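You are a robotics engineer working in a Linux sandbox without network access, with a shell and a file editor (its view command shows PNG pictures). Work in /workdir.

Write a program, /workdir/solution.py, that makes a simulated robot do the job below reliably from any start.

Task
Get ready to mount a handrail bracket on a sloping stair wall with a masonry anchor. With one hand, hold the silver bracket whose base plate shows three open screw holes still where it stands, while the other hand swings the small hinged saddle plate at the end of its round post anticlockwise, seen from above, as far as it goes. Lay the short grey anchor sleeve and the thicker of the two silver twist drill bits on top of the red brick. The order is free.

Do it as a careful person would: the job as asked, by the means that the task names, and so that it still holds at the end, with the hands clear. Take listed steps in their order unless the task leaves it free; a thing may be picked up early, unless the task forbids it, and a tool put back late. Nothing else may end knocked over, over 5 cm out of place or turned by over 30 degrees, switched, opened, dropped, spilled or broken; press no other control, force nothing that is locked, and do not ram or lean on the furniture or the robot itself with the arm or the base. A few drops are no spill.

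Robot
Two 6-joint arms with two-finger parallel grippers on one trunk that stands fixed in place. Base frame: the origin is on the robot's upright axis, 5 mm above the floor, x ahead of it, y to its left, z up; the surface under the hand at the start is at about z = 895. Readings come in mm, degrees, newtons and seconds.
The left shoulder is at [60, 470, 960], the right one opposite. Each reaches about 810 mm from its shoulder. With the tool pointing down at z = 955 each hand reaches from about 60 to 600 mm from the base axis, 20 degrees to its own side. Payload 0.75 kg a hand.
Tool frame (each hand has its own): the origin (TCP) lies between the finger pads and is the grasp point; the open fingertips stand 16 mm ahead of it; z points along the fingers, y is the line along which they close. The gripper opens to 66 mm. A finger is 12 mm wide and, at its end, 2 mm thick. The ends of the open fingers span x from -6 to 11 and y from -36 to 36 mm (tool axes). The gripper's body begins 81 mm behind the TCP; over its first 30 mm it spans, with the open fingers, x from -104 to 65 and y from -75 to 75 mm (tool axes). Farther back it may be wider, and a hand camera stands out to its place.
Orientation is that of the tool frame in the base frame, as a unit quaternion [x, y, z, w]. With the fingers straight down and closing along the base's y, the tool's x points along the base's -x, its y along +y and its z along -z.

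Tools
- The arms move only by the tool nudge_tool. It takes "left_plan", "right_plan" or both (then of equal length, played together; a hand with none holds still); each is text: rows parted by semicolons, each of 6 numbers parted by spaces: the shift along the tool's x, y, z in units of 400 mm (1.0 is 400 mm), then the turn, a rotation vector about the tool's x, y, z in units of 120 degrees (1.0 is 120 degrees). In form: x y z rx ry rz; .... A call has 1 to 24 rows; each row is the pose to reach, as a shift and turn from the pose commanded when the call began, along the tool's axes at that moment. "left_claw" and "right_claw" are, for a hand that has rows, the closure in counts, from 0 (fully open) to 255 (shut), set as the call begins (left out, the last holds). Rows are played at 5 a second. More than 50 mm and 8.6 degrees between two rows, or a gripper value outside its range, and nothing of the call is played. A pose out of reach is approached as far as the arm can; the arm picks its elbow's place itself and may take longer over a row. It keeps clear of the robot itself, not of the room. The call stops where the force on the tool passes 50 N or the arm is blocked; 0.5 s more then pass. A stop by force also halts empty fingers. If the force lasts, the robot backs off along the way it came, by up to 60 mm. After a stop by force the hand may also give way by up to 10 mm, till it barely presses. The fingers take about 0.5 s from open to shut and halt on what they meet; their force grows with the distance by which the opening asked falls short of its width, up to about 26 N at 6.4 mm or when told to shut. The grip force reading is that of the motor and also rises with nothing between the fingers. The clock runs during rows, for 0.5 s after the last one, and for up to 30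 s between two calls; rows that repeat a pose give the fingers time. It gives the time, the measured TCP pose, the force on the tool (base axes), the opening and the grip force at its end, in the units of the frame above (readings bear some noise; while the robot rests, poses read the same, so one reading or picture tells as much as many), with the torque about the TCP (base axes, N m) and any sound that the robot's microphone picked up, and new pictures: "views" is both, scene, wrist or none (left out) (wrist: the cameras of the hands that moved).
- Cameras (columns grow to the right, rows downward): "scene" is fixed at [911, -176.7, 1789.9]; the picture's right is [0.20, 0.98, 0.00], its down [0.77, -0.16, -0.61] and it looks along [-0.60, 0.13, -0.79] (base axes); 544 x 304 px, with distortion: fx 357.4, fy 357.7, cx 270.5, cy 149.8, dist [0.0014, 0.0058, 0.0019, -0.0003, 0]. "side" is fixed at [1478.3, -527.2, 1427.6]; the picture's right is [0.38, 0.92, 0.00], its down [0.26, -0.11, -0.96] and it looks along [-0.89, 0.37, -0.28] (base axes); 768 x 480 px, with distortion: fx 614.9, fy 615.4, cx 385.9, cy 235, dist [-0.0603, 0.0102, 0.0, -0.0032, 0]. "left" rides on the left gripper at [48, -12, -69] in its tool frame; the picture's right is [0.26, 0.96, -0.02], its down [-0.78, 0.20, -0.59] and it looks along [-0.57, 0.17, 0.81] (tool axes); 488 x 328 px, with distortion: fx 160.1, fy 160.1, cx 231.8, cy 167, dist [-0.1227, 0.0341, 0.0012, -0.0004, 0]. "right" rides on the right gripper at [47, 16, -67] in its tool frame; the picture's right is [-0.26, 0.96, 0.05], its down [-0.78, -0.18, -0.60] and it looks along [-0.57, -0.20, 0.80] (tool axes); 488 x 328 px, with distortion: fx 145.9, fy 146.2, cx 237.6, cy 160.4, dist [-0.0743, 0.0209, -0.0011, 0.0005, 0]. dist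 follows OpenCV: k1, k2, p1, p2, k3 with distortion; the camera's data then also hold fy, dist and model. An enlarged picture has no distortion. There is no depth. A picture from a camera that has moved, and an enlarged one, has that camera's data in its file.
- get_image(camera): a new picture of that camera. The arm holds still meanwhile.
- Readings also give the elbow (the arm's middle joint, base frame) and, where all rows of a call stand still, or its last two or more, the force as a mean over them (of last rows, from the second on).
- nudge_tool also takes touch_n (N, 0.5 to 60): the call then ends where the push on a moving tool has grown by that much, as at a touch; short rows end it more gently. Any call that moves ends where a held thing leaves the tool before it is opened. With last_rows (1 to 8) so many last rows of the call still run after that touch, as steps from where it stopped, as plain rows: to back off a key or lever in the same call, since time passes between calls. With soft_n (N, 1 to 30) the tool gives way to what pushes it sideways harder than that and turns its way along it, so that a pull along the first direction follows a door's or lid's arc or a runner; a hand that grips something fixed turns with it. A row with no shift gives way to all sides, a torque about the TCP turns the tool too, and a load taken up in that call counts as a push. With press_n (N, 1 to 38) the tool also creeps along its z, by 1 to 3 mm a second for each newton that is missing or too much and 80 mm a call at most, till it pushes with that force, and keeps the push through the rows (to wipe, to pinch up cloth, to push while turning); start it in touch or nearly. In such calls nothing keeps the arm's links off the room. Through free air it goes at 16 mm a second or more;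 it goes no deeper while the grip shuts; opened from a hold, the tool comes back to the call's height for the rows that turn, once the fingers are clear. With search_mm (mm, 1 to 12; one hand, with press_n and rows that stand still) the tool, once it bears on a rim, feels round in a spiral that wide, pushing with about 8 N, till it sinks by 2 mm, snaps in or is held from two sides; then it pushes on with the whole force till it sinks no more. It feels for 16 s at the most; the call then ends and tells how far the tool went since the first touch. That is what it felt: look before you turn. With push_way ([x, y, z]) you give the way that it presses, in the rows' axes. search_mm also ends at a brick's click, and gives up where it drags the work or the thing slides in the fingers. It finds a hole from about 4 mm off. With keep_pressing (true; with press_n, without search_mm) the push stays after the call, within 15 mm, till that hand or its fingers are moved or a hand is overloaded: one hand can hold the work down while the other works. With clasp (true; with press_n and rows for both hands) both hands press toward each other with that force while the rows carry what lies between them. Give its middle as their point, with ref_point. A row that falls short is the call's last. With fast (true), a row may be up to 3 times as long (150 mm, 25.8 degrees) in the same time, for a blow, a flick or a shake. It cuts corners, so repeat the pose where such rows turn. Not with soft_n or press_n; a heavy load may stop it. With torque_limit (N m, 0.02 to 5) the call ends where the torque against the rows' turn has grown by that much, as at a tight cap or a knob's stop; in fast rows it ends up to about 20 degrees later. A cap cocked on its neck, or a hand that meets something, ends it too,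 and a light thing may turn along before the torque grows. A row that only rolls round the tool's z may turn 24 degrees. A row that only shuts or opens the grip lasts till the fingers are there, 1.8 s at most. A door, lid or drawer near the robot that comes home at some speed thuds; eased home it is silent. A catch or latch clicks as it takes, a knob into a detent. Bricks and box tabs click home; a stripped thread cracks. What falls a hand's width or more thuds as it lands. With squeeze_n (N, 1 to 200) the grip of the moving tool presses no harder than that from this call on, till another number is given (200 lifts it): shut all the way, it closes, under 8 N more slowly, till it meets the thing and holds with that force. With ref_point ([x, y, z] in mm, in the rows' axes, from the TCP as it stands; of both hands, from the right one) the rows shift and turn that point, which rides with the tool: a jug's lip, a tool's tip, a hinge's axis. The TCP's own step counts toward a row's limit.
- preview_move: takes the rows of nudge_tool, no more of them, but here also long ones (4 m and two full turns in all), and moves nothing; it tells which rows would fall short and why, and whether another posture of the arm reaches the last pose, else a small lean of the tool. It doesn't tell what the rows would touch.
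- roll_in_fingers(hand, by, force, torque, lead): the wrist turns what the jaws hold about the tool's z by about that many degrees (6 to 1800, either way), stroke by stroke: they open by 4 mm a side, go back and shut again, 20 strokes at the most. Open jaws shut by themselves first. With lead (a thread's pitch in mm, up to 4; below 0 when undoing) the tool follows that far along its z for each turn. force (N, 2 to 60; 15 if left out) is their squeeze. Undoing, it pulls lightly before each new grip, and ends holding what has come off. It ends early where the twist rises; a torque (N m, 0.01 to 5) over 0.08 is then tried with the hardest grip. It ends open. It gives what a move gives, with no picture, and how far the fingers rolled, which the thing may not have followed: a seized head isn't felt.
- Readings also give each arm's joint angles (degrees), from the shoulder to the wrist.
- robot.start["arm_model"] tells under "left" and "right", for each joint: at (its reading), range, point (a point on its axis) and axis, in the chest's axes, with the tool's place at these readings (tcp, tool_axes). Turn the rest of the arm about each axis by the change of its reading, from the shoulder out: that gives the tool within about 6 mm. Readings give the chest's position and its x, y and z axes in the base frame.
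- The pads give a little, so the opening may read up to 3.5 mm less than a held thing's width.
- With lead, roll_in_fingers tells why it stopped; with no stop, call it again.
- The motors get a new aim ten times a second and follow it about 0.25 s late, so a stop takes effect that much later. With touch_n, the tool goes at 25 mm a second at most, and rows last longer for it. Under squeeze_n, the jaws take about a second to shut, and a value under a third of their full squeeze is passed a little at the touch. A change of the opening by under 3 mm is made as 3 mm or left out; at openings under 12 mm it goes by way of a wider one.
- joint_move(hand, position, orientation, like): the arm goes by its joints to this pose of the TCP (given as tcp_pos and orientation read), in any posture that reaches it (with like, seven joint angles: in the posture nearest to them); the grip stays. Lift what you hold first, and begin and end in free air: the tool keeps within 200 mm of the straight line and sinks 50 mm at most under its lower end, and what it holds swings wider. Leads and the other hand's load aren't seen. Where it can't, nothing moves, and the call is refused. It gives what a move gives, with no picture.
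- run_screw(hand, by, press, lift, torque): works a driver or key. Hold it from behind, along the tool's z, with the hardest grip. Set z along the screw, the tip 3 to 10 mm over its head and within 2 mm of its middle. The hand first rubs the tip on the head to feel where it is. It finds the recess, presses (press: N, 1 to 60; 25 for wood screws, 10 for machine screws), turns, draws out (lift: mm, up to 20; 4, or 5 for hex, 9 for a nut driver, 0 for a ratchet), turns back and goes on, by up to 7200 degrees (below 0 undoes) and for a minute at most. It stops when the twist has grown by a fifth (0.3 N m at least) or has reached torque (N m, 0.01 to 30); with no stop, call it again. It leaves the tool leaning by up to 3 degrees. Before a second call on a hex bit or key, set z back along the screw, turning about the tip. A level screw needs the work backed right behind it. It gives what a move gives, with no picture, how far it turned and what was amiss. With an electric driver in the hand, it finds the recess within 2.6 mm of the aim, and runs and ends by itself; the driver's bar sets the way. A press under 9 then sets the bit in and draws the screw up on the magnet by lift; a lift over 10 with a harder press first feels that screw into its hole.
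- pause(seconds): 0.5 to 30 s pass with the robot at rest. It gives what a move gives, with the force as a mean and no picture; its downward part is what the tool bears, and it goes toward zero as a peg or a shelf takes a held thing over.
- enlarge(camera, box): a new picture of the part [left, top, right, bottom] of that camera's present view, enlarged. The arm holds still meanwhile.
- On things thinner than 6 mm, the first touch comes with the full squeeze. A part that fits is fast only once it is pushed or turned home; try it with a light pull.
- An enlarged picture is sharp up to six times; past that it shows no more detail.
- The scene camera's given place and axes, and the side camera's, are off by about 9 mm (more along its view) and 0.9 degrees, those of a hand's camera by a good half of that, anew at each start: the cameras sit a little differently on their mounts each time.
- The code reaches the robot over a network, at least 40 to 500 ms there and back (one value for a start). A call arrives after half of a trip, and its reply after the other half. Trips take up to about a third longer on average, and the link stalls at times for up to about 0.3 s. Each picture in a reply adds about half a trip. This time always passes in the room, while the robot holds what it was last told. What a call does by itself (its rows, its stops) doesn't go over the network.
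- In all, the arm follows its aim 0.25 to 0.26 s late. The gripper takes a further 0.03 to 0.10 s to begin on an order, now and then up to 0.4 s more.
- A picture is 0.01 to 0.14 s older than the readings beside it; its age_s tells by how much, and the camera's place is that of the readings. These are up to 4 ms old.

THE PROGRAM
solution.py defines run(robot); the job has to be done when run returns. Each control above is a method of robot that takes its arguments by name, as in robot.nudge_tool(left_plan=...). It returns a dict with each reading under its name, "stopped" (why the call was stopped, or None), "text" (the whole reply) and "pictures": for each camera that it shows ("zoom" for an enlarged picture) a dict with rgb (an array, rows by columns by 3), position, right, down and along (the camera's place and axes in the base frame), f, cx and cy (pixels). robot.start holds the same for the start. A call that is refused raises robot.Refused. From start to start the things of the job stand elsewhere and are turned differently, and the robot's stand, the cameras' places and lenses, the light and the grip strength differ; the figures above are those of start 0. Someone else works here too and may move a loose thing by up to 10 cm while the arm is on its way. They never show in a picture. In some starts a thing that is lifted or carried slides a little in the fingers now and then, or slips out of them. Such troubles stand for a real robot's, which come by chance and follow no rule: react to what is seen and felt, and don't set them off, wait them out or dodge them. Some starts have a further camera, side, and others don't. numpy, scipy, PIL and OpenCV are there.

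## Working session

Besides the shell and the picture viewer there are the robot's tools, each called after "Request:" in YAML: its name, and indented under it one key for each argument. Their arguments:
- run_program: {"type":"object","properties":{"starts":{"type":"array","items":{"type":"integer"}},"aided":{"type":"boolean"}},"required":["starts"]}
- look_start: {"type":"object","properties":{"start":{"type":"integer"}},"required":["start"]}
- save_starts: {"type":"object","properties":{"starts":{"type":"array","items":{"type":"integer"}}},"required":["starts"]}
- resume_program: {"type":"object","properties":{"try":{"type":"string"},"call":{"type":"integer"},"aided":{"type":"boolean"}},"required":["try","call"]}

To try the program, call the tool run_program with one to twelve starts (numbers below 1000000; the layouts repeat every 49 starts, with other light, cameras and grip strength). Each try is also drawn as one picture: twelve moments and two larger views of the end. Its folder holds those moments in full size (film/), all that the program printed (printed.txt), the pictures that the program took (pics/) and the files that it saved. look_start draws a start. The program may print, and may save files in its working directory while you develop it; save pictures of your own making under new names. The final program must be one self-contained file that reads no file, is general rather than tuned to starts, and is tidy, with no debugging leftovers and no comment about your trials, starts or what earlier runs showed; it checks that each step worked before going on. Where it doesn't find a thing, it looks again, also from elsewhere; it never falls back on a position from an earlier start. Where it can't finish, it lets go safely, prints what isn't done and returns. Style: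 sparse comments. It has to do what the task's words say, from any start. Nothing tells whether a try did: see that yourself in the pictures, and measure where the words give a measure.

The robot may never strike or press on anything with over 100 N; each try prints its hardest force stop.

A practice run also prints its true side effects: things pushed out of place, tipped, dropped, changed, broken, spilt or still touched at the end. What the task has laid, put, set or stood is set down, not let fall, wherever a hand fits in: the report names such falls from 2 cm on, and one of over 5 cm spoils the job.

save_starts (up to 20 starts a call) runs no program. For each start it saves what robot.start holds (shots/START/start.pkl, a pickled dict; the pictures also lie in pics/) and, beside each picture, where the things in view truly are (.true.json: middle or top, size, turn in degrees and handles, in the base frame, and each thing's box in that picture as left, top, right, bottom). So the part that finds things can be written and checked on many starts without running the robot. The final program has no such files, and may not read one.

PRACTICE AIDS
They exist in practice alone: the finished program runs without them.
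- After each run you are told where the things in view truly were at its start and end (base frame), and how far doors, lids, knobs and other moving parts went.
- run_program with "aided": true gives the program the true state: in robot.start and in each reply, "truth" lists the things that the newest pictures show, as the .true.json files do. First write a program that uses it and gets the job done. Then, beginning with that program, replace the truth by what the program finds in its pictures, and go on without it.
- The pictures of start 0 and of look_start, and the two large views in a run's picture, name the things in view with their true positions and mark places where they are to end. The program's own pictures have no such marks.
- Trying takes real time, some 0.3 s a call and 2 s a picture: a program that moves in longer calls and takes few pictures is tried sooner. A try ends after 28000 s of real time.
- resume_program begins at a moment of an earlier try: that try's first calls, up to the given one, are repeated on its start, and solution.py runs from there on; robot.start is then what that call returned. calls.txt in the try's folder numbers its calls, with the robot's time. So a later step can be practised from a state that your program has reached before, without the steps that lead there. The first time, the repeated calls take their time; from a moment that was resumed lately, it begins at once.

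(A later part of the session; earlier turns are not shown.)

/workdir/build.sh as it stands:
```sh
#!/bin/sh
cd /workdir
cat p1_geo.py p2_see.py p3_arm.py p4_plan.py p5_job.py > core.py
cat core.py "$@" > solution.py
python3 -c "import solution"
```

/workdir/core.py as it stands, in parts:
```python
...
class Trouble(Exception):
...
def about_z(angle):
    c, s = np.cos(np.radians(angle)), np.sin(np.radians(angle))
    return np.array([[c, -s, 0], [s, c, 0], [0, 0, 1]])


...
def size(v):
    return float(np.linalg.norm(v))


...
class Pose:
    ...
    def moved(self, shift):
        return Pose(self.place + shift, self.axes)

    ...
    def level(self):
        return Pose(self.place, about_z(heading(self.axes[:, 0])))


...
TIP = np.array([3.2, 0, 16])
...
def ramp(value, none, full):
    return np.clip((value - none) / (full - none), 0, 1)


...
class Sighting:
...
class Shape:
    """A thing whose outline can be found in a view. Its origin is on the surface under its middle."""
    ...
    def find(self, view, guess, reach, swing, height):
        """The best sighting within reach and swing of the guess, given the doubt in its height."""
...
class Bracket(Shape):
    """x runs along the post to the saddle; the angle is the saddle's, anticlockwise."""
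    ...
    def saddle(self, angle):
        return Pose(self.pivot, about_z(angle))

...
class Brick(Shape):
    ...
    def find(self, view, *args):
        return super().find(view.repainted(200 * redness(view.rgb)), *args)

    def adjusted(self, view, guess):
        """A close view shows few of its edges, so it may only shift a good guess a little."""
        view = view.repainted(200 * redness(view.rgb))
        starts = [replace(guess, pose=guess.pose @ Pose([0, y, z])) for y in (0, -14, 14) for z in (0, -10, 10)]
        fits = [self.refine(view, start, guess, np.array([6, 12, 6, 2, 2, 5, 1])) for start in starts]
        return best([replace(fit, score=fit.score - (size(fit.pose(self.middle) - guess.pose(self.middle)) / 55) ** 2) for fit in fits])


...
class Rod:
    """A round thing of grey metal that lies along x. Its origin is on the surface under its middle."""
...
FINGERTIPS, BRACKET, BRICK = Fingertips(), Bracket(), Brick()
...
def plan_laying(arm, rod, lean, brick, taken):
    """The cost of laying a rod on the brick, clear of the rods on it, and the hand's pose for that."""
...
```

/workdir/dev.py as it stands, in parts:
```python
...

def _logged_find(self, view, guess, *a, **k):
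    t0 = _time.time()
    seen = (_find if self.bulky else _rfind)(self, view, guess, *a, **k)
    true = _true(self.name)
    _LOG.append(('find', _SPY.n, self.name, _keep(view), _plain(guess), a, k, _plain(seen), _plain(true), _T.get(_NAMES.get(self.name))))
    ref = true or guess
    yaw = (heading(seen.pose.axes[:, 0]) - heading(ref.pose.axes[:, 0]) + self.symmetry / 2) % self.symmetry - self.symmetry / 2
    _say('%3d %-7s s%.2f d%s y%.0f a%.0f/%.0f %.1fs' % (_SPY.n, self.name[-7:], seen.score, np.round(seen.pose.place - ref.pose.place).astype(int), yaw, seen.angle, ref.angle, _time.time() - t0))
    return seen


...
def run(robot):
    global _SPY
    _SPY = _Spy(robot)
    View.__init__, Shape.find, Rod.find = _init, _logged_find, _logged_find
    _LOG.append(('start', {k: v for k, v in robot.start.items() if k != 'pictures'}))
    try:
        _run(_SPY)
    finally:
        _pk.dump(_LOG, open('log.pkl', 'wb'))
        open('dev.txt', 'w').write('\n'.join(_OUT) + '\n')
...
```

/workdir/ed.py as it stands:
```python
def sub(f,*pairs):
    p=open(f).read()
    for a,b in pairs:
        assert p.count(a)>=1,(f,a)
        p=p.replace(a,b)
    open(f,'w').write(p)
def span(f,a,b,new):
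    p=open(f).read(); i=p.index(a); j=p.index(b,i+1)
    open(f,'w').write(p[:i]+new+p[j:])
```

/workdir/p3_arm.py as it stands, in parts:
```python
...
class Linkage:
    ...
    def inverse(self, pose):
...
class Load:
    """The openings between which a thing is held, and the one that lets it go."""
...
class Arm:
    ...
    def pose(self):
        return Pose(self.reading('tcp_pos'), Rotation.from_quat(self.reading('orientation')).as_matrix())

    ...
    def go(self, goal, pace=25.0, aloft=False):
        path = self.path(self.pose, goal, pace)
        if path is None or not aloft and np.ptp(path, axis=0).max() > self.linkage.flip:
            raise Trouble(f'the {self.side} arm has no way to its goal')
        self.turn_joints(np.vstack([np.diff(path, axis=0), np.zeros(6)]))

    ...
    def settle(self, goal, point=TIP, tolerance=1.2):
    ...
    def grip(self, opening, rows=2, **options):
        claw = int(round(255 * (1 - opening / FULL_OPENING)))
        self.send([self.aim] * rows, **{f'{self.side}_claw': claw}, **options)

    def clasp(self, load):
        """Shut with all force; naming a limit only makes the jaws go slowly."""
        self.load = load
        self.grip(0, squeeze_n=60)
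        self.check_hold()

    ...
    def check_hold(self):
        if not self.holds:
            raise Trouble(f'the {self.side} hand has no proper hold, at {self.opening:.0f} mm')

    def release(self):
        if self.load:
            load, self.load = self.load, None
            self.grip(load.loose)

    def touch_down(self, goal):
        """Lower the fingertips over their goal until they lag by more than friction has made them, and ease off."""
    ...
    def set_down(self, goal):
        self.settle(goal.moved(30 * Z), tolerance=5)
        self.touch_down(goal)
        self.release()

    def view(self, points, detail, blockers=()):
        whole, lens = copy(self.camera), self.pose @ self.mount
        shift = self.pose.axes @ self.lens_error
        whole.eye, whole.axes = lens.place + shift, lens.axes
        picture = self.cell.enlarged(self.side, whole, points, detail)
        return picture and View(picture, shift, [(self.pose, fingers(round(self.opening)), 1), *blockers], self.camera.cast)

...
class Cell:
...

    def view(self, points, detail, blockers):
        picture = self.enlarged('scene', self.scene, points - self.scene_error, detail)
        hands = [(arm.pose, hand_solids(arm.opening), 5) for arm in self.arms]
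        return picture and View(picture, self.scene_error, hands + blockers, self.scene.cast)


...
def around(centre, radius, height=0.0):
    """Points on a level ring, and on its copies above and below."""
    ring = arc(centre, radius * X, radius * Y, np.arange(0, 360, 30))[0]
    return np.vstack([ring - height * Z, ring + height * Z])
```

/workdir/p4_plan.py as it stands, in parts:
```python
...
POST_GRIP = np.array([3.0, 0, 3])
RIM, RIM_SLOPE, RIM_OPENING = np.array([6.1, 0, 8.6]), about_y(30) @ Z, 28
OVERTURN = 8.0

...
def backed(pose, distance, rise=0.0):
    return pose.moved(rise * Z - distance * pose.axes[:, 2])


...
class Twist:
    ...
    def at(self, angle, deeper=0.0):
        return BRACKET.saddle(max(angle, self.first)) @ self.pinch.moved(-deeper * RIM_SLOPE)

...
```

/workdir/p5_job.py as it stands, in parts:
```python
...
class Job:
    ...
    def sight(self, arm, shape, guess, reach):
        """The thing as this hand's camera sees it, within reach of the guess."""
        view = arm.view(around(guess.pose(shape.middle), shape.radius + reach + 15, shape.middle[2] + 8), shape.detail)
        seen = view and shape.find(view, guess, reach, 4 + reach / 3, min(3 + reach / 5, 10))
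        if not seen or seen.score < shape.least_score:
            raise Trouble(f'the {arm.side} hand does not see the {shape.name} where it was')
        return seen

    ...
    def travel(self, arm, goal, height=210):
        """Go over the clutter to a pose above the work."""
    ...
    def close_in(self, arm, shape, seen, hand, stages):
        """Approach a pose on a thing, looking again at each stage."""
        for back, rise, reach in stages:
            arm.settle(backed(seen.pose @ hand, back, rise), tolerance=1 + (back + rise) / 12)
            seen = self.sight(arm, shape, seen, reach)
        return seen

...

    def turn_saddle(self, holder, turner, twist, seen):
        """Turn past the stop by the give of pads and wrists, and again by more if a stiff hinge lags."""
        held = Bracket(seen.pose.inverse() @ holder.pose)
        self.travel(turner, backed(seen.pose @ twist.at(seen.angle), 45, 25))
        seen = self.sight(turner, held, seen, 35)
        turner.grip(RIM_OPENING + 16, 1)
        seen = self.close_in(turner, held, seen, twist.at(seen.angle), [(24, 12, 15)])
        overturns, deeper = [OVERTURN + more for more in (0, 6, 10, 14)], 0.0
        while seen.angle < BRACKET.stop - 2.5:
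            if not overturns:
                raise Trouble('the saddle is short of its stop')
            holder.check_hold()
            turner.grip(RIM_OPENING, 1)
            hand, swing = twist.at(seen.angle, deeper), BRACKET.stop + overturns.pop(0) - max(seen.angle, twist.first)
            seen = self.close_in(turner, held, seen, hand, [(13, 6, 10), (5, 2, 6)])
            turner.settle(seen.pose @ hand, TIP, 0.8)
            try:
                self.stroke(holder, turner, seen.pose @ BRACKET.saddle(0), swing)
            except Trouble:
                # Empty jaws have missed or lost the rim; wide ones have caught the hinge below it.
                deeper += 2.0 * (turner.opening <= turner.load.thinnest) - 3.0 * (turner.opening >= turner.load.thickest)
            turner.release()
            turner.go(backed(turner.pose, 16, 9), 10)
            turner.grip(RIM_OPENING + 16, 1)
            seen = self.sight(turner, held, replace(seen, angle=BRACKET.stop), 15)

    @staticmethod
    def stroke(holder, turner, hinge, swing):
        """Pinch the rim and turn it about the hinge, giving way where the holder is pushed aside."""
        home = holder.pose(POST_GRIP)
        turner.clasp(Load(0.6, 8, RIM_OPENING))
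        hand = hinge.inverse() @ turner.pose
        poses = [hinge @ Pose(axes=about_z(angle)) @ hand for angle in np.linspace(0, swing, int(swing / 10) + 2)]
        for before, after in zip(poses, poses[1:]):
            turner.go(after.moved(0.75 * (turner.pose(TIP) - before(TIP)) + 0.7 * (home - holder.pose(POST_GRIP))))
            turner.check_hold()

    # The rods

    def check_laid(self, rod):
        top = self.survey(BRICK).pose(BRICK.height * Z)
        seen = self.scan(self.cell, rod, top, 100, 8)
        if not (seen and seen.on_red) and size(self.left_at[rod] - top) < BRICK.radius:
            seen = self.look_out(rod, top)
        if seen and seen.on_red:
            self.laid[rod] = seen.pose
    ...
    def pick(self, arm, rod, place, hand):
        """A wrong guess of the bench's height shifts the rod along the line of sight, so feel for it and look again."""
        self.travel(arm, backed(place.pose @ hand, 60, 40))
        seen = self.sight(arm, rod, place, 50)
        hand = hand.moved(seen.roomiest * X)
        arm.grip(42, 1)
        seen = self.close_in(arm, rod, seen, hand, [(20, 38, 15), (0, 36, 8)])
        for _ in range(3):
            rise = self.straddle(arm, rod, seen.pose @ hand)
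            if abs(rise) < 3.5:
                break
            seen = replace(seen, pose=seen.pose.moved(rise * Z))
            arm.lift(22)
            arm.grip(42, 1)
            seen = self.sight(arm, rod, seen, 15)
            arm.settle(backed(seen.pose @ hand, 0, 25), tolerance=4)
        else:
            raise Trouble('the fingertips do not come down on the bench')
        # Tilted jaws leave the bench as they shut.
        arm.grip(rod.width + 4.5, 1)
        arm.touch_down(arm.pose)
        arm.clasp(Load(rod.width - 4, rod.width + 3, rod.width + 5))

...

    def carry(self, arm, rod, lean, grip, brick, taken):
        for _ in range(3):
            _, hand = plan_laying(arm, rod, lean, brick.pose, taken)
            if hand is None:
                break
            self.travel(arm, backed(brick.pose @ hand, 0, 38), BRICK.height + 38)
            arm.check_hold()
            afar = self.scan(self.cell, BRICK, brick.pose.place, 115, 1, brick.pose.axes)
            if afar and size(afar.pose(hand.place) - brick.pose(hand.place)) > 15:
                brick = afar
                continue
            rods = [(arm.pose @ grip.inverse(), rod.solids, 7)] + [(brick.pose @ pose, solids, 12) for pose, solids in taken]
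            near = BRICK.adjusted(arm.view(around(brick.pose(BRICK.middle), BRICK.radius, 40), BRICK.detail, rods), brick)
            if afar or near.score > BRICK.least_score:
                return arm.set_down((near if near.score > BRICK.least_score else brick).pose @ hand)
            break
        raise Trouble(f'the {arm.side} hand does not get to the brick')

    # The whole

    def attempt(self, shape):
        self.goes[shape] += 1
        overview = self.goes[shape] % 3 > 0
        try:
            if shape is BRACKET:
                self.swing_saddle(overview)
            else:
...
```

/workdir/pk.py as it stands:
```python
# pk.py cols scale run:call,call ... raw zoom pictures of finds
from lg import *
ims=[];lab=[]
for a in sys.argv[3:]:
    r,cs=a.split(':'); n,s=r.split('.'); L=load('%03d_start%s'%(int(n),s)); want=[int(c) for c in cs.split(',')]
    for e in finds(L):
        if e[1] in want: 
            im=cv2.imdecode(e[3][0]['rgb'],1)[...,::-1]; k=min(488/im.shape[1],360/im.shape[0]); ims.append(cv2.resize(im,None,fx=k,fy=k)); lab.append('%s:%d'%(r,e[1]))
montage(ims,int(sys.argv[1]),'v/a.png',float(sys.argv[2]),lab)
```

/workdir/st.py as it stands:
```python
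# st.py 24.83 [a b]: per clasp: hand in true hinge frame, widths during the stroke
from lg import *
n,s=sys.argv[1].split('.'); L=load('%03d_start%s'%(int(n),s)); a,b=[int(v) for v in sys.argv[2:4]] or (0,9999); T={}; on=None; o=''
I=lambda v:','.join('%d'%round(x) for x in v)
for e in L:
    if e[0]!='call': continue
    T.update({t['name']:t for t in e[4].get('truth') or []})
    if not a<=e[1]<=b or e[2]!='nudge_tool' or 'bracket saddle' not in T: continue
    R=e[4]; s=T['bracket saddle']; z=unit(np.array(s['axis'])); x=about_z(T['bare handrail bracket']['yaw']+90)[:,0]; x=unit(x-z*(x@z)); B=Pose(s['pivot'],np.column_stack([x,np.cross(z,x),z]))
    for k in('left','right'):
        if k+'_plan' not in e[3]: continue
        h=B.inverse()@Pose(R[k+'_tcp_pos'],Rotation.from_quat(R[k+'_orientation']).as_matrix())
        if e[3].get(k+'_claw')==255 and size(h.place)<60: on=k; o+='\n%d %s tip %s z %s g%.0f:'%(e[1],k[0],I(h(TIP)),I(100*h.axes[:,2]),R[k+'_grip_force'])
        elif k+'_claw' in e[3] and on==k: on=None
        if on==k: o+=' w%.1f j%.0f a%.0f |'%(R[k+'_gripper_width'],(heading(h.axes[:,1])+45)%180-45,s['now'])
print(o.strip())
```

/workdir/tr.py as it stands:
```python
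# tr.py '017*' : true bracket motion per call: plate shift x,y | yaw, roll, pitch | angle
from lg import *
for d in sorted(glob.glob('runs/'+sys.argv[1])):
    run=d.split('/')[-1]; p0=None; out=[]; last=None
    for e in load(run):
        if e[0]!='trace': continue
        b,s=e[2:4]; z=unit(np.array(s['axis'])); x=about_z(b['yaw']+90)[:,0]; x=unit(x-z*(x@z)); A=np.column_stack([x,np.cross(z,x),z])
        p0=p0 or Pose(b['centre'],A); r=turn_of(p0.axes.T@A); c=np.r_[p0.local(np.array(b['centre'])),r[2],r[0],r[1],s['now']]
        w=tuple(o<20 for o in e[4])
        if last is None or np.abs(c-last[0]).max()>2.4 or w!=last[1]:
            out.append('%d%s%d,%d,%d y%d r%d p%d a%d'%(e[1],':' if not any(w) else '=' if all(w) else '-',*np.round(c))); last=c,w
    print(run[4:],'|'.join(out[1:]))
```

```bash
cd /workdir && for r in 25.83 25.36 25.66; do echo "== $r"; python3 st.py $r | cut -c1-200; done; python3 tr.py '025*'; cat runs/025_start36/dev.txt | tail -22
```

```text
== 25.83
43 l tip 9,7,13 z 1,-79,-62 g34: w4.2 j20 a0 | w0.0 j29 a0 |
58 l tip 9,5,12 z -3,-81,-59 g33: w4.4 j15 a0 | w4.2 j20 a6 | w3.9 j28 a14 | w3.9 j36 a22 | w3.6 j42 a30 |
74 l tip 7,5,12 z 9,-77,-63 g33: w2.1 j30 a30 | w2.3 j39 a35 | w3.1 j48 a40 | w3.9 j56 a40 |
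== 25.36
26 l tip -29,-4,-12 z 58,-16,-80 g31: w14.7 j89 a-0 | w14.7 j89 a-0 |
43 r tip -6,4,9 z -62,71,-34 g31: w9.3 j26 a0 |
57 r tip -4,5,9 z -60,72,-36 g31: w5.8 j24 a5 | w5.8 j30 a14 | w5.4 j38 a22 | w4.5 j42 a27 |
74 r tip -5,6,8 z -69,66,-31 g31: w3.2 j31 a28 | w3.2 j39 a32 | w3.5 j41 a34 | w3.8 j42 a34 |
97 r tip -5,5,8 z -74,59,-31 g31: w4.8 j36 a34 | w3.8 j42 a34 | w3.8 j44 a34 |
== 25.66
39 l tip -19,-8,-17 z 71,-8,-70 g26: w14.8 j88 a-0 | w14.8 j88 a-0 |
57 r tip 10,3,9 z -43,42,-80 g26: w1.7 j-2 a1 | w1.7 j7 a10 | w2.0 j17 a19 | w1.7 j27 a29 | w1.7 j37 a38 | w2.2 j42 a40 |
start36 26--1,-1,0 y0 r0 p0 a0|43=-1,-1,0 y0 r0 p1 a0|44--1,-1,0 y0 r0 p1 a0|57=-2,-1,2 y2 r2 p4 a5|58=-2,-1,2 y4 r3 p4 a14|59=-3,0,2 y4 r3 p4 a22|60=-3,1,2 y4 r3 p4 a27|61--3,1,2 y4 r4 p4 a28|74=-2,1,2 y3 r3 p4 a28|75=-3,1,2 y4 r3 p4 a32|78--2,3,5 y4 r4 p3 a34|97=-1,2,5 y4 r4 p2 a34|100--1,3,5 y4 r4 p2 a34|114:-2,1,0 y0 r0 p0 a34
start66 39-0,0,0 y0 r0 p0 a0|57=0,-2,0 y0 r0 p1 a1|58=0,-2,0 y0 r0 p1 a10|59=0,-2,0 y0 r0 p1 a19|60=0,-2,0 y0 r0 p1 a29|61=0,-1,0 y0 r0 p1 a38|62=0,-3,0 y3 r0 p1 a40|63-0,-3,0 y3 r0 p1 a40|70:0,-3,0 y3 r0 p0 a40
start83 43=-1,-1,1 y3 r2 p1 a0|45-10,0,1 y2 r0 p4 a0|46-0,-3,1 y3 r-1 p3 a0|58=-4,-6,3 y9 r3 p6 a0|59=-4,-8,4 y11 r3 p7 a6|60=-3,-7,4 y11 r3 p7 a14|61=-3,-7,4 y11 r3 p7 a22|62=-3,-7,4 y11 r4 p7 a30|63--3,-7,4 y11 r4 p7 a30|74=-3,-7,4 y11 r4 p7 a30|75=-4,-7,4 y11 r4 p7 a35|76=-4,-7,4 y11 r4 p8 a40|78--5,-6,5 y12 r7 p9 a40|89:-2,-2,0 y13 r0 p0 a40
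  5 brick   s0.88 d[-16  -8   0] y-2 a0/0 0.4s
  9 bracket s0.65 d[-20  -6   0] y-2 a1/-0 12.5s
 13 bracket s0.66 d[ 3  0 -3] y-0 a0/-0 1.0s
 15 bracket s0.73 d[ 2  0 -2] y-0 a0/-0 0.3s
 17 bracket s0.79 d[ 1  0 -2] y-0 a-0/-0 0.3s
 21 bracket s0.79 d[ 1  0 -2] y-1 a-0/-0 0.3s
 31 bracket s0.59 d[-14  12  -2] y1 a-1/0 0.4s
 34 bracket s0.63 d[-13  11  -2] y1 a-2/0 0.3s
 37 bracket s0.58 d[-15  14   2] y3 a-5/0 0.3s
 40 bracket s0.65 d[-14  11  -2] y1 a-1/0 0.5s
 47 bracket s0.61 d[-13  12  -1] y1 a-3/0 0.4s
 50 bracket s0.58 d[-17  16   0] y2 a-6/0 0.4s
 53 bracket s0.62 d[-17  15   3] y2 a-3/0 0.4s
 64 bracket s0.59 d[-15  13   0] y1 a28/28 0.3s
 67 bracket s0.60 d[-17  19   3] y2 a25/28 0.3s
 71 bracket s0.60 d[-17  18   6] y2 a26/28 0.3s
 81 bracket s0.52 d[-16  15   4] y1 a34/34 0.3s
 85 bracket s0.53 d[-16  16   3] y2 a33/34 0.3s
 91 bracket s0.54 d[-17  17   3] y2 a33/34 0.3s
103 bracket s0.57 d[-20  18  -5] y2 a24/34 0.4s
bracket: the saddle is short of its stop
```

```bash
cd /workdir && python3 - <<'E'
from ed import *
span('p5_job.py',"    def turn_saddle(","    # The rods",'''    def turn_saddle(self, holder, turner, twist, seen):
        """Turn past the stop by the give of pads and wrists, and again by more if the saddle is seen short of it."""
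        held = Bracket(seen.pose.inverse() @ holder.pose)
        self.travel(turner, backed(seen.pose @ twist.at(seen.angle), 45, 25))
        seen = self.sight(turner, held, seen, 35)
        turner.grip(RIM_OPENING + 16, 1)
        seen = self.close_in(turner, held, seen, twist.at(seen.angle), [(24, 12, 15)])
        overturns, deeper = [OVERTURN + more for more in (0, 5, 8, 11)], 0.0
        while seen.angle < BRACKET.stop - 2.5:
            if not overturns:
                raise Trouble('the saddle is short of its stop')
            holder.check_hold()
            turner.grip(RIM_OPENING, 1)
            hand, swing = twist.at(seen.angle, deeper), BRACKET.stop - max(seen.angle, twist.first)
            seen = self.close_in(turner, held, seen, hand, [(13, 6, 10), (5, 2, 6)])
            turner.settle(seen.pose @ hand, TIP, 0.8)
            try:
                self.stroke(holder, turner, seen.pose @ BRACKET.saddle(0), swing, overturns.pop(0))
            except Trouble:
                # Empty jaws have missed or lost the rim; wide ones have caught the hinge below it.
                deeper += 2.0 * (turner.opening <= RIM_LOAD.thinnest) - 3.0 * (turner.opening >= RIM_LOAD.thickest)
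            turner.release()
            turner.go(backed(turner.pose, 16, 9), 10)
            turner.grip(RIM_OPENING + 16, 1)
            seen = self.sight(turner, held, replace(seen, angle=BRACKET.stop), 15)

    @staticmethod
    def stroke(holder, turner, hinge, swing, overturn):
        """Pinch the rim and turn it about the hinge, giving way where the holder is pushed aside."""
        home = holder.pose(POST_GRIP)
        turner.clasp(RIM_LOAD)
        hand, goal, turned, lag = hinge.inverse() @ turner.pose, turner.pose, 0.0, 0.0
        while turned < swing + overturn + lag:
            if turned < swing:
                # A stiff hinge wedges the jaws apart as it lags behind them.
                lag = 10 * ramp(turner.opening, 2.0, 4.0)
            turned = min(turned + 9.5, swing + overturn + lag)
            give = 0.75 * (turner.pose(TIP) - goal(TIP)) + 0.7 * (home - holder.pose(POST_GRIP))
            goal = hinge @ Pose(axes=about_z(turned)) @ hand
            turner.go(goal.moved(give))
            turner.check_hold()

''')
sub('p4_plan.py',("OVERTURN = 8.0","RIM_LOAD = Load(0.6, 8, RIM_OPENING)\nOVERTURN = 9.0"))
sub('p3_arm.py',("""        self.settle(goal.moved(30 * Z), tolerance=5)
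        self.touch_down(goal)
""","""        \"\"\"Let go in two steps, so that a round thing comes to rest between the fingertips.\"\"\"
        self.settle(goal.moved(30 * Z), tolerance=5)
        self.touch_down(goal)
        self.grip(self.opening + 3.2)
"""))
sub('p5_job.py',("rod.width + 3, rod.width + 5))","rod.width + 3, rod.width + 6))"))
E
grep -n "The rods" p5_job.py; cat t25.py | head -30; grep -n -B3 -A3 "does not" runs/024_start60/dev.txt | head -50; python3 t25.py 24.60:332
```

```text
210:    # The rods
# brick fits in hand views: green = logged, blue = truth
from lg import *
ims=[];lab=[]
for a in sys.argv[1:]:
    r,cs=a.split(':'); n,s=r.split('.'); L=load('%03d_start%s'%(int(n),s)); want=[int(c) for c in cs.split(',')]
    for e in finds(L):
        if e[1] in want:
            v=view_of(e[3]); sh=SH[e[2]]
            im=np.ascontiguousarray(np.dstack([200*redness(v.rgb)]*3).astype(np.uint8))
            for g,c in ((sg(e[7]),(0,255,0)),(sg(e[8]),(255,80,0))):
                for p in v.project(g.pose(sh.shown_outline(v,g)[0])): cv2.circle(im,tuple(int(round(x)) for x in p),2,c,-1)
            ims.append(im); lab.append('%s:%d'%(r,e[1])); print(im.shape,v.focal)
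montage(ims,3,'v/a.png',0.85,lab)
55-263  sleeve s1.00 d[1 3 4] y1 a0/0 0.1s
56-295  sleeve s1.00 d[1 3 0] y1 a0/0 0.1s
57-332 brick   s0.26 d[ 4 16 -6] y-5 a0/0 0.4s
58:anchor sleeve: the left hand does not get to the brick
59-362 brick   s0.00 d[-173 -231    4] y78 a0/0 0.5s
60-363 brick   s0.06 d[  98 -478    4] y-2 a0/0 0.4s
61-364 brick   s0.00 d[-173  269    4] y78 a0/0 1.4s
--
87-433  sleeve s0.54 d[-3  5  4] y-2 a0/0 0.1s
88-436  sleeve s0.40 d[-2  2  4] y-1 a0/0 0.1s
89-438  sleeve s0.22 d[-1  1  4] y-1 a0/0 0.1s
90:anchor sleeve: the left hand does not see the anchor sleeve where it was
91-447 brick   s0.00 d[-173 -231    4] y78 a0/0 0.5s
92-448 brick   s0.06 d[  98 -479    4] y-2 a0/0 0.4s
93-449 brick   s0.00 d[-173  269    4] y78 a0/0 1.7s
--
122-545  sleeve s0.92 d[-8  3  9] y-2 a0/0 0.1s
123-576  sleeve s1.00 d[-1  1 -1] y-1 a0/0 0.1s
124-611 brick   s0.33 d[ 2 17 -6] y-4 a0/0 0.3s
125:anchor sleeve: the left hand does not get to the brick
126-640 brick   s0.00 d[-173 -231    4] y78 a0/0 0.5s
127-641 brick   s0.06 d[  99 -479    4] y-2 a0/0 0.4s
128-642 brick   s0.00 d[-173  269    4] y78 a0/0 1.3s
--
155-713  sleeve s0.42 d[-2  2  4] y-1 a0/0 0.1s
156-715  sleeve s0.25 d[-1  0  4] y-2 a0/0 0.1s
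157-752 brick   s0.27 d[ 0 17 -6] y1 a0/0 0.5s
158:anchor sleeve: the left hand does not get to the brick
159-784 brick   s0.00 d[-173 -231    4] y78 a0/0 0.6s
160-785 brick   s0.06 d[  98 -478    4] y-2 a0/0 0.5s
161-786 brick   s0.00 d[-173  269    4] y78 a0/0 1.8s
(307, 544, 3) 706.6
```

View /workdir/v/a.png

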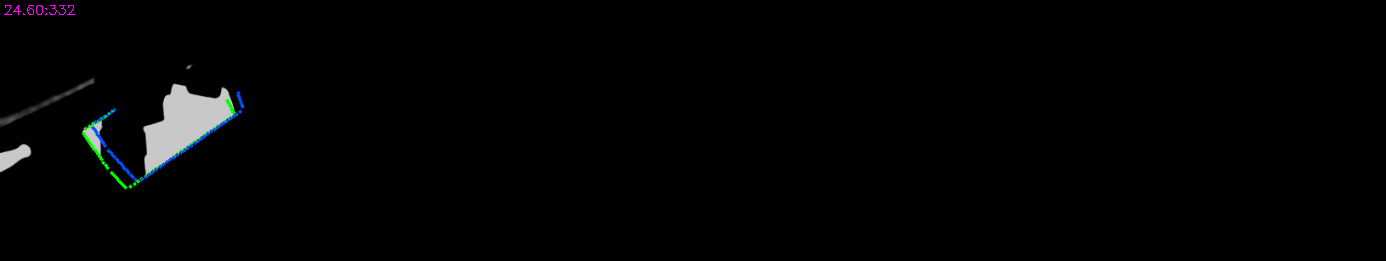

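```bash
cd /workdir && python3 - <<'E'
from ed import *
span('p5_job.py',"    def carry(","    # The whole",'''    def carry(self, arm, rod, lean, grip, brick, taken):
        """The brick may have been moved meanwhile; the hand hides much of it, so either camera may vouch for it."""
        for _ in range(3):
            _, hand = plan_laying(arm, rod, lean, brick.pose, taken)
            if hand is None:
                break
            self.travel(arm, backed(brick.pose @ hand, 0, 38), BRICK.height + 38)
            arm.check_hold()
            middle = brick.pose(BRICK.middle)
            view = self.cell.view(around(middle, BRICK.radius + 115, 40), BRICK.detail)
            afar = BRICK.find(view, brick, 115, 45, 1) if view else Sighting(brick.pose)
            moved = size(afar.pose(hand.place) - brick.pose(hand.place)) > 15
            if moved and afar.score > BRICK.least_score:
                brick = replace(afar, pose=afar.pose.level())
                continue
            rods = [(arm.pose @ grip.inverse(), rod.solids, 7)] + [(brick.pose @ pose, solids, 12) for pose, solids in taken]
            near = BRICK.adjusted(arm.view(around(middle, BRICK.radius, 40), BRICK.detail, rods), brick)
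            if near.score > BRICK.least_score:
                return arm.set_down(near.pose @ hand)
            if not moved and afar.score > BRICK.least_score / 3:
                return arm.set_down(brick.pose @ hand)
        raise Trouble(f'the {arm.side} hand does not get to the brick')

''')
sub('p3_arm.py',("def view(self, points, detail, blockers):","def view(self, points, detail, blockers=()):"),("hands + blockers, self.scene.cast","[*hands, *blockers], self.scene.cast"))
sub('dev.py',("def _logged_find(self, view, guess, *a, **k):","_adj = Brick.adjusted\n\n\ndef _logged_find(self, view, guess, *a, **k):"),
("seen = (_find if self.bulky else _rfind)(","seen = (_adj if not a else _find if self.bulky else _rfind)("),
("View.__init__, Shape.find, Rod.find = _init, _logged_find, _logged_find","View.__init__, Shape.find, Rod.find, Brick.adjusted = _init, _logged_find, _logged_find, _logged_find"),
("(_SPY.n, self.name[-7:], seen","(_SPY.n, self.name[-7:] + '*' * (not a), seen"))
E
./build.sh dev.py; python3 pk.py 3 1 24.60:433,438,715
```

```text
(no output)
```

View /workdir/v/a.png

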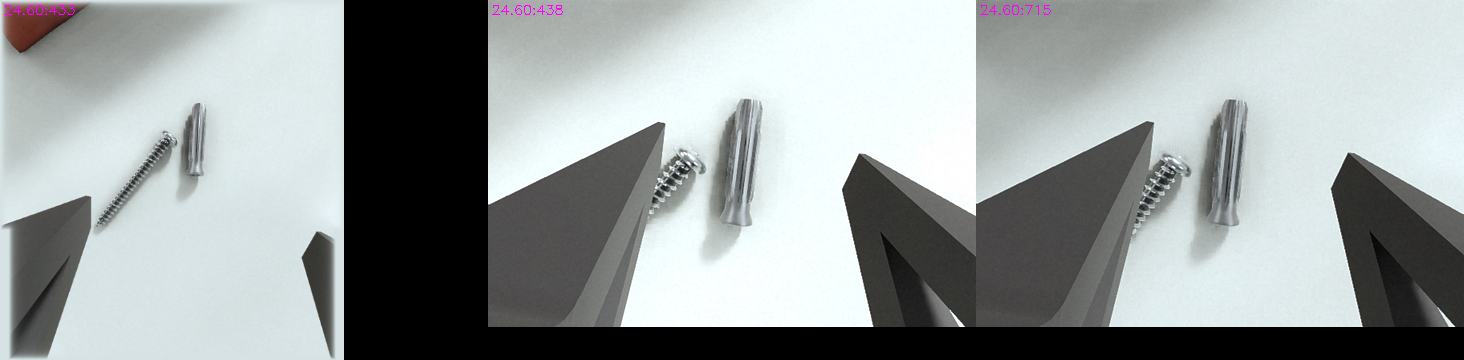

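Request:
run_program:
  starts: [67,60,9]
  aided: true

```text
start 67: the program ran to its end; ended at 373 s after 280 calls; force stops 0; side effects: none; picture: runs/026_start67/film.png
truly, at the start (base frame, mm): bare handrail bracket middle [375.0, -18.0, 927.0], turned 137.0 degrees; bracket saddle middle [330.0, -67.0, 956.0], turned to -0.0 degrees (shut -40.0, open 40.0); lead anchor middle [479.0, 61.0, 895.0], turned -113.0 degrees; brick middle [636.0, 46.0, 923.0], turned 97.0 degrees; thick masonry bit middle [509.0, 36.0, 894.0], turned -29.0 degrees; pointed pan-head screw middle [471.0, 107.0, 895.0], turned 28.0 degrees; machine screw middle [556.0, -143.0, 894.0], turned 67.0 degrees; machine screw middle [563.0, -119.0, 894.0], turned 86.0 degrees; concrete screw middle [561.0, -246.0, 895.0], turned -68.0 degrees; concrete screw middle [562.0, -254.0, 895.0], turned -64.0 degrees; concrete screw middle [561.0, -264.0, 895.0], turned -60.0 degrees
truly, at the end (base frame, mm): bare handrail bracket middle [376.0, -16.0, 927.0], turned 140.0 degrees; bracket saddle middle [336.0, -68.0, 956.0], turned to 40.0 degrees (shut -40.0, open 40.0); lead anchor middle [629.0, 71.0, 960.0], turned -175.0 degrees; brick middle [635.0, 46.0, 923.0], turned 97.0 degrees; thick masonry bit middle [662.0, -8.0, 959.0], turned 166.0 degrees; drill chuck middle [530.0, -502.0, 1100.0], turned to 0.0 degrees (shut 0.0, open 150.0); drill mode collar middle [518.0, -532.0, 1100.0], turned to 45.0 degrees (shut 0.0, open 90.0); drill speed slider middle [492.0, -592.0, 1133.0], slid to 0.0 (shut 0.0, open 12.0); drill direction switch middle [501.0, -571.0, 1071.0], slid to -0.0 (shut -5.0, open 5.0); drill trigger middle [508.0, -554.0, 1053.0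], slid to -0.0 (shut 0.0, open 8.0); blow-out pump middle [359.0, 506.0, 911.0], turned -175.0 degrees; hammer drill middle [495.0, -585.0, 1031.0], turned 157.0 degrees; pack release button middle [527.0, -510.0, 910.0], turned to -0.0 degrees (shut 0.0, open 12.0); concrete screw middle [561.0, -264.0, 895.0], turned -60.0 degrees; concrete screw middle [562.0, -254.0, 895.0], turned -64.0 degrees
truly, parts that move: bracket saddle turns from -40 (shut) to 40 (open) degrees: -0 at the start, -0.1 to 40 on the way, 40 at the end; drill chuck turns from 0 (shut) to 150 (open) degrees: 0 at the start, 0 to 0 on the way, 0 at the end; drill mode collar turns from 0 (shut) to 90 (open) degrees: 45 at the start, 45 to 45 on the way, 45 at the end; drill speed slider slides from 0 (shut) to 12 (open) mm: 0 at the start, 0 to 0 on the way, 0 at the end; drill trigger slides from 0 (shut) to 8 (open) mm: -0 at the start, -0 to -0 on the way, -0 at the end; pack release button turns from 0 (shut) to 12 (open) degrees: -0 at the start, -0 to -0 on the way, -0 at the end; drill direction switch slides from -5 (shut) to 5 (open) mm: -0 at the start, -0 to -0 on the way, -0 at the end

start 60: the program ran to its end; ended at 532 s after 497 calls; force stops 0; side effects: none; picture: runs/026_start60/film.png
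truly, at the start (base frame, mm): bare handrail bracket middle [379.0, 182.0, 937.0], turned -117.0 degrees; bracket saddle middle [438.0, 152.0, 966.0], turned to 0.0 degrees (shut -40.0, open 40.0); lead anchor middle [527.0, 300.0, 905.0], turned -115.0 degrees; brick middle [674.0, 281.0, 933.0], turned 102.0 degrees; thick masonry bit middle [556.0, 274.0, 904.0], turned -31.0 degrees; drill speed slider middle [521.0, -364.0, 1144.0], slid to 0.0 (shut 0.0, open 12.0); hammer drill middle [526.0, -358.0, 1041.0], turned 140.0 degrees; pointed pan-head screw middle [521.0, 345.0, 905.0], turned 26.0 degrees; drill direction switch middle [535.0, -347.0, 1081.0], slid to -0.0 (shut -5.0, open 5.0); drill trigger middle [547.0, -332.0, 1063.0], slid to -0.0 (shut 0.0, open 8.0); drill mode collar middle [562.0, -314.0, 1110.0], turned to 45.0 degrees (shut 0.0, open 90.0); safety goggles middle [493.0, -548.0, 938.0], turned 106.0 degrees; drill chuck middle [583.0, -289.0, 1110.0], turned to 0.0 degrees (shut 0.0, open 150.0); battery pack middle [540.0, -341.0, 925.0], turned 140.0 degrees; pack release button middle [578.0, -296.0, 920.0], turned to -0.0 degrees (shut 0.0, open 12.0); machine screw middle [605.0, 117.0, 904.0], turned 84.0 degrees
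truly, at the end (base frame, mm): bare handrail bracket middle [375.0, 180.0, 937.0], turned -114.0 degrees; bracket saddle middle [436.0, 156.0, 966.0], turned to 40.0 degrees (shut -40.0, open 40.0); lead anchor middle [703.0, 235.0, 970.0], turned -179.0 degrees; brick middle [669.0, 280.0, 933.0], turned 102.0 degrees; thick masonry bit middle [656.0, 325.0, 969.0], turned 13.0 degrees; drill speed slider middle [521.0, -364.0, 1144.0], slid to 0.0 (shut 0.0, open 12.0); hammer drill middle [526.0, -358.0, 1041.0], turned 140.0 degrees; drill direction switch middle [535.0, -347.0, 1081.0], slid to -0.0 (shut -5.0, open 5.0); drill mode collar middle [562.0, -314.0, 1110.0], turned to 45.0 degrees (shut 0.0, open 90.0); drill trigger middle [547.0, -332.0, 1063.0], slid to -0.0 (shut 0.0, open 8.0); drill chuck middle [583.0, -289.0, 1110.0], turned to 0.0 degrees (shut 0.0, open 150.0); battery pack middle [540.0, -341.0, 925.0], turned 140.0 degrees; pointed pan-head screw middle [516.0, 344.0, 905.0], turned 47.0 degrees; safety goggles middle [493.0, -548.0, 938.0], turned 106.0 degrees; pack release button middle [578.0, -296.0, 920.0], turned to -0.0 degrees (shut 0.0, open 12.0)
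truly, parts that move: bracket saddle turns from -40 (shut) to 40 (open) degrees: 0 at the start, 0 to 40 on the way, 40 at the end; drill speed slider slides from 0 (shut) to 12 (open) mm: 0 at the start, 0 to 0 on the way, 0 at the end; drill direction switch slides from -5 (shut) to 5 (open) mm: -0 at the start, -0 to -0 on the way, -0 at the end; drill trigger slides from 0 (shut) to 8 (open) mm: -0 at the start, -0 to -0 on the way, -0 at the end; drill mode collar turns from 0 (shut) to 90 (open) degrees: 45 at the start, 45 to 45 on the way, 45 at the end; drill chuck turns from 0 (shut) to 150 (open) degrees: 0 at the start, 0 to 0 on the way, 0 at the end; pack release button turns from 0 (shut) to 12 (open) degrees: -0 at the start, -0 to -0 on the way, -0 at the end
anchor sleeve: the left hand does not see the anchor sleeve where it was

start 9: the program ran to its end; ended at 418 s after 498 calls; force stops 0; side effects: none; picture: runs/026_start9/film.png
truly, at the start (base frame, mm): bare handrail bracket middle [458.0, 111.0, 941.0], turned 120.0 degrees; bracket saddle middle [401.0, 77.0, 970.0], turned to -0.0 degrees (shut -40.0, open 40.0); lead anchor middle [570.0, 209.0, 909.0], turned -122.0 degrees; brick middle [703.0, 161.0, 937.0], turned -94.0 degrees; thick masonry bit middle [596.0, 180.0, 908.0], turned -38.0 degrees; drill speed slider middle [482.0, -434.0, 1147.0], slid to 0.0 (shut 0.0, open 12.0); hammer drill middle [489.0, -432.0, 1045.0], turned 106.0 degrees; drill direction switch middle [504.0, -428.0, 1084.0], slid to -0.0 (shut -5.0, open 5.0); drill trigger middle [522.0, -423.0, 1066.0], slid to -0.0 (shut 0.0, open 8.0); drill mode collar middle [545.0, -417.0, 1114.0], turned to 45.0 degrees (shut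 0.0, open 90.0); drill chuck middle [576.0, -408.0, 1114.0], turned to 0.0 degrees (shut 0.0, open 150.0); battery pack middle [511.0, -426.0, 929.0], turned 106.0 degrees; safety goggles middle [437.0, -629.0, 938.0], turned 100.0 degrees; pack release button middle [567.0, -410.0, 924.0], turned to -0.0 degrees (shut 0.0, open 12.0); pointed pan-head screw middle [570.0, 255.0, 908.0], turned 19.0 degrees
truly, at the end (base frame, mm): bare handrail bracket middle [457.0, 114.0, 941.0], turned 125.0 degrees; bracket saddle middle [405.0, 74.0, 970.0], turned to 40.0 degrees (shut -40.0, open 40.0); lead anchor middle [702.0, 180.0, 974.0], turned -180.0 degrees; brick middle [701.0, 162.0, 937.0], turned -94.0 degrees; thick masonry bit middle [712.0, 172.0, 973.0], turned 175.0 degrees; drill speed slider middle [482.0, -434.0, 1147.0], slid to 0.0 (shut 0.0, open 12.0); hammer drill middle [489.0, -432.0, 1045.0], turned 106.0 degrees; drill direction switch middle [504.0, -428.0, 1084.0], slid to -0.0 (shut -5.0, open 5.0); drill mode collar middle [545.0, -417.0, 1114.0], turned to 45.0 degrees (shut 0.0, open 90.0); drill trigger middle [522.0, -423.0, 1066.0], slid to -0.0 (shut 0.0, open 8.0); drill chuck middle [576.0, -408.0, 1114.0], turned to 0.0 degrees (shut 0.0, open 150.0); battery pack middle [511.0, -426.0, 929.0], turned 106.0 degrees; pack release button middle [567.0, -410.0, 924.0], turned to -0.0 degrees (shut 0.0, open 12.0)
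truly, parts that move: bracket saddle turns from -40 (shut) to 40 (open) degrees: -0 at the start, -0 to 40 on the way, 40 at the end; drill speed slider slides from 0 (shut) to 12 (open) mm: 0 at the start, 0 to 0 on the way, 0 at the end; drill direction switch slides from -5 (shut) to 5 (open) mm: -0 at the start, -0 to -0 on the way, -0 at the end; drill trigger slides from 0 (shut) to 8 (open) mm: -0 at the start, -0 to -0 on the way, -0 at the end; drill mode collar turns from 0 (shut) to 90 (open) degrees: 45 at the start, 45 to 45 on the way, 45 at the end; drill chuck turns from 0 (shut) to 150 (open) degrees: 0 at the start, 0 to 0 on the way, 0 at the end; pack release button turns from 0 (shut) to 12 (open) degrees: -0 at the start, -0 to -0 on the way, -0 at the end
anchor sleeve: the anchor sleeve is nowhere in sight
anchor sleeve: no hand can take the anchor sleeve to the brick
Not done: the anchor sleeve is not on the brick
```

```bash
cd /workdir && cat rl.py; python3 rl.py '026*'; grep -h 'brick' runs/026_start60/dev.txt | grep -A1 -B1 '\*'; tail -32 runs/026_start9/dev.txt | cut -c1-60
```

```text
# rl.py '023*' : rod positions in brick frame from release on
from lg import *
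for d in sorted(glob.glob('runs/'+sys.argv[1])):
    L=load(d[5:]); T={t['name']:t for t in L[0][1].get('truth') or []}; o={'thick masonry bit':[], 'lead anchor':[]}; w={}
    for e in L:
        if e[0]!='call': continue
        T.update({t['name']:t for t in e[4].get('truth') or []})
        if 'brick' not in T: continue
        b=Pose(T['brick']['centre'],about_z(T['brick']['yaw']%180))
        rel=[s for s in('left','right') if 190<e[3].get(s+'_claw',0)<210]
        for n,l in o.items():
            if n not in T: continue
            p=b.local(np.array(T[n]['centre']))-32*Z
            if rel and not l and p[2]>0:
                A=Rotation.from_quat(e[4][rel[0]+'_orientation']).as_matrix(); l.append(('t%.0f'%np.degrees(np.arcsin(A[2,1])),w[n]))
            if l and size(p-l[-1][1])>2.5: l.append((e[1],p))
            w[n]=p
    for n,l in o.items(): print(d[9:],n[-4:],*['%s:%d,%d,%d'%(a,*p.round()) for a,p in l])
start60  bit t-25:46,4,4
start60 chor t-36:-51,-23,5
start67  bit t49:-52,-10,4 169:-56,-20,4
start67 chor t-37:25,2,5
start9  bit t48:12,-7,4 163:12,-12,4
start9 chor t50:18,0,5
179 brick   s0.88 d[ 1 17 -5] y1 a0/0 0.3s
180 brick*  s0.59 d[ 0  8 -6] y2 a0/0 0.1s
207 brick   s0.00 d[-171 -231    4] y77 a0/0 0.5s
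--
421 brick   s0.21 d[ 1 17 -5] y1 a0/0 0.2s
422 brick*  s0.43 d[-2 -3 -6] y1 a0/0 0.1s
448 brick   s0.00 d[-169 -230    4] y78 a0/0 0.5s
350  sleeve s0.00 d[-46 433 -68] y-5 a0/0 0.4s
357  sleeve s0.00 d[-420 -330  -68] y78 a0/0 0.4s
364  sleeve s0.01 d[-167  484  -68] y-2 a0/0 0.5s
372  sleeve s0.17 d[ -11 -359  -68] y87 a0/0 0.8s
379  sleeve s0.00 d[-302 -420  -68] y-90 a0/0 0.3s
386  sleeve s0.05 d[  19 -853  -68] y2 a0/0 0.6s
393  sleeve s0.06 d[-291 -752  -68] y73 a0/0 0.4s
anchor sleeve: the anchor sleeve is nowhere in sight
395 brick   s0.89 d[ 2 -3 -3] y-0 a0/0 0.4s
399 ill bit s0.81 d[ 3 -5 -3] y1 a0/0 0.4s
400 brick   s0.89 d[ 3 -4 -3] y-0 a0/0 0.4s
402  sleeve s0.03 d[127 -44  -3] y73 a0/0 0.2s
409  sleeve s0.07 d[-106 -140   -3] y55 a0/0 0.5s
411 brick   s0.88 d[ 3 -3 -3] y-0 a0/0 0.4s
413  sleeve s0.02 d[ -78 -165  -68] y76 a0/0 0.3s
417  sleeve s0.06 d[ -60 -169  -68] y70 a0/0 0.4s
424  sleeve s0.04 d[ -41 -186  -68] y70 a0/0 0.3s
431  sleeve s0.01 d[110 -84 -68] y-9 a0/0 0.4s
438  sleeve s0.00 d[-142   60  -68] y-90 a0/0 0.3s
445  sleeve s0.00 d[-142 -180  -68] y-90 a0/0 0.4s
452  sleeve s0.07 d[-198 -122  -68] y-71 a0/0 0.5s
459  sleeve s0.00 d[-142  300  -68] y-90 a0/0 0.3s
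466  sleeve s0.00 d[-302 -180  -68] y-90 a0/0 0.4s
473  sleeve s0.00 d[-302  300  -68] y-90 a0/0 0.4s
481  sleeve s0.56 d[ -12 -359  -68] y86 a0/0 0.7s
anchor sleeve: no hand can take the anchor sleeve to the bri
483 brick   s0.89 d[ 3 -4 -3] y-0 a0/0 0.4s
487 ill bit s0.81 d[ 3 -5 -2] y1 a0/0 0.4s
488 brick   s0.89 d[ 3 -3 -3] y-0 a0/0 0.5s
490  sleeve s0.09 d[126 -45  -4] y64 a0/0 0.3s
497  sleeve s0.22 d[-106 -141   -4] y56 a0/0 0.5s
Not done: the anchor sleeve is not on the brick
```

```bash
cd /workdir && sed -i 's/190<e\[3\].get(s+._claw.,0)<210/190<e[3].get(s+"_claw",0)<225/' rl.py && python3 rl.py '026*'; cat hp.py | head -20; grep -n 'brick\|bit' runs/026_start9/dev.txt | head -32 | tail -24 | cut -c1-50
```

```text
start60  bit t-25:46,10,6 197:46,4,4
start60 chor t-36:-46,-6,8 438:-51,-23,5
start67  bit t49:-43,14,7 168:-52,-10,4 169:-56,-20,4
start67 chor t-37:26,8,7 260:25,2,5
start9  bit t48:12,14,7 162:12,-7,4 163:12,-12,4
start9 chor t50:18,10,7 275:18,0,5
# hp.py 20.27 left name a b : a thing in the hand's (read) frame
from lg import *
n,s=sys.argv[1].split('.'); L=load('%03d_start%s'%(int(n),s)); side=sys.argv[2]; T={}
I=lambda v:','.join('%d'%round(x) for x in v)
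for e in L:
    if e[0]=='call':
        T.update({t['name']:t for t in e[4].get('truth') or []})
        if int(sys.argv[4])<=e[1]<=int(sys.argv[5]) and e[2]!='enlarge':
            r=e[4]; P=Pose(r[side+'_tcp_pos'],Rotation.from_quat(r[side+'_orientation']).as_matrix()); t=[t for k,t in T.items() if sys.argv[3] in k][0]
            who=''.join('%s%d'%(k[0],e[3][k+'_plan'].count(';')+1) for k in('left','right') if k+'_plan' in e[3])
            print(e[1],who,'tip',I(P(TIP)),'w%.0f'%r[side+'_gripper_width'],'lean %.0f tilt %.0f'%tuple(np.degrees(np.arcsin(P.axes[2,:2]))),'low %.0f'%lowest(P),'thing',I(t['centre']),'local',I(P.local(np.array(t['centre']))),'el%.0f'%r[side+'_joint angles'][3])
15: 81 ill bit s1.00 d[ 4 -4 -2] y-4 a0/0 0.2s
16: 85 ill bit s1.00 d[ 3 -3 -2] y-4 a0/0 0.1s
17: 87 ill bit s0.93 d[ 2 -3 -2] y-4 a0/0 0.1s
18:112 ill bit s0.77 d[ 0 -4  2] y-4 a0/0 0.1s
19:146 brick   s0.97 d[ 4 -3 -3] y-0 a0/0 0.3s
20:147 brick*  s0.43 d[ 7 -5 -5] y-2 a0/0 0.1s
21:172 brick   s0.88 d[ 3 -3 -3] y-0 a0/0 0.5s
22:176 ill bit s0.98 d[ 5 -6 -3] y0 a0/0 0.4s
23:177 brick   s0.89 d[ 3 -3 -3] y-0 a0/0 0.5s
30:257 brick   s0.96 d[ 4 -3 -3] y0 a0/0 0.3s
31:258 brick*  s0.59 d[ 4 -4  7] y-1 a0/0 0.1s
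32:286 brick   s0.89 d[ 3 -4 -3] y-0 a0/0 0.5s
33:290 ill bit s0.83 d[ 3 -5 -3] y1 a0/0 0.5s
34:291 brick   s0.89 d[ 3 -4 -3] y-0 a0/0 0.5s
37:302 brick   s0.89 d[ 3 -4 -3] y-0 a0/0 0.5s
53:395 brick   s0.89 d[ 2 -3 -3] y-0 a0/0 0.4s
54:399 ill bit s0.81 d[ 3 -5 -3] y1 a0/0 0.4s
55:400 brick   s0.89 d[ 3 -4 -3] y-0 a0/0 0.4s
58:411 brick   s0.88 d[ 3 -3 -3] y-0 a0/0 0.4s
70:anchor sleeve: no hand can take the anchor slee
71:483 brick   s0.89 d[ 3 -4 -3] y-0 a0/0 0.4s
72:487 ill bit s0.81 d[ 3 -5 -2] y1 a0/0 0.4s
73:488 brick   s0.89 d[ 3 -3 -3] y-0 a0/0 0.5s
76:Not done: the anchor sleeve is not on the brick
```

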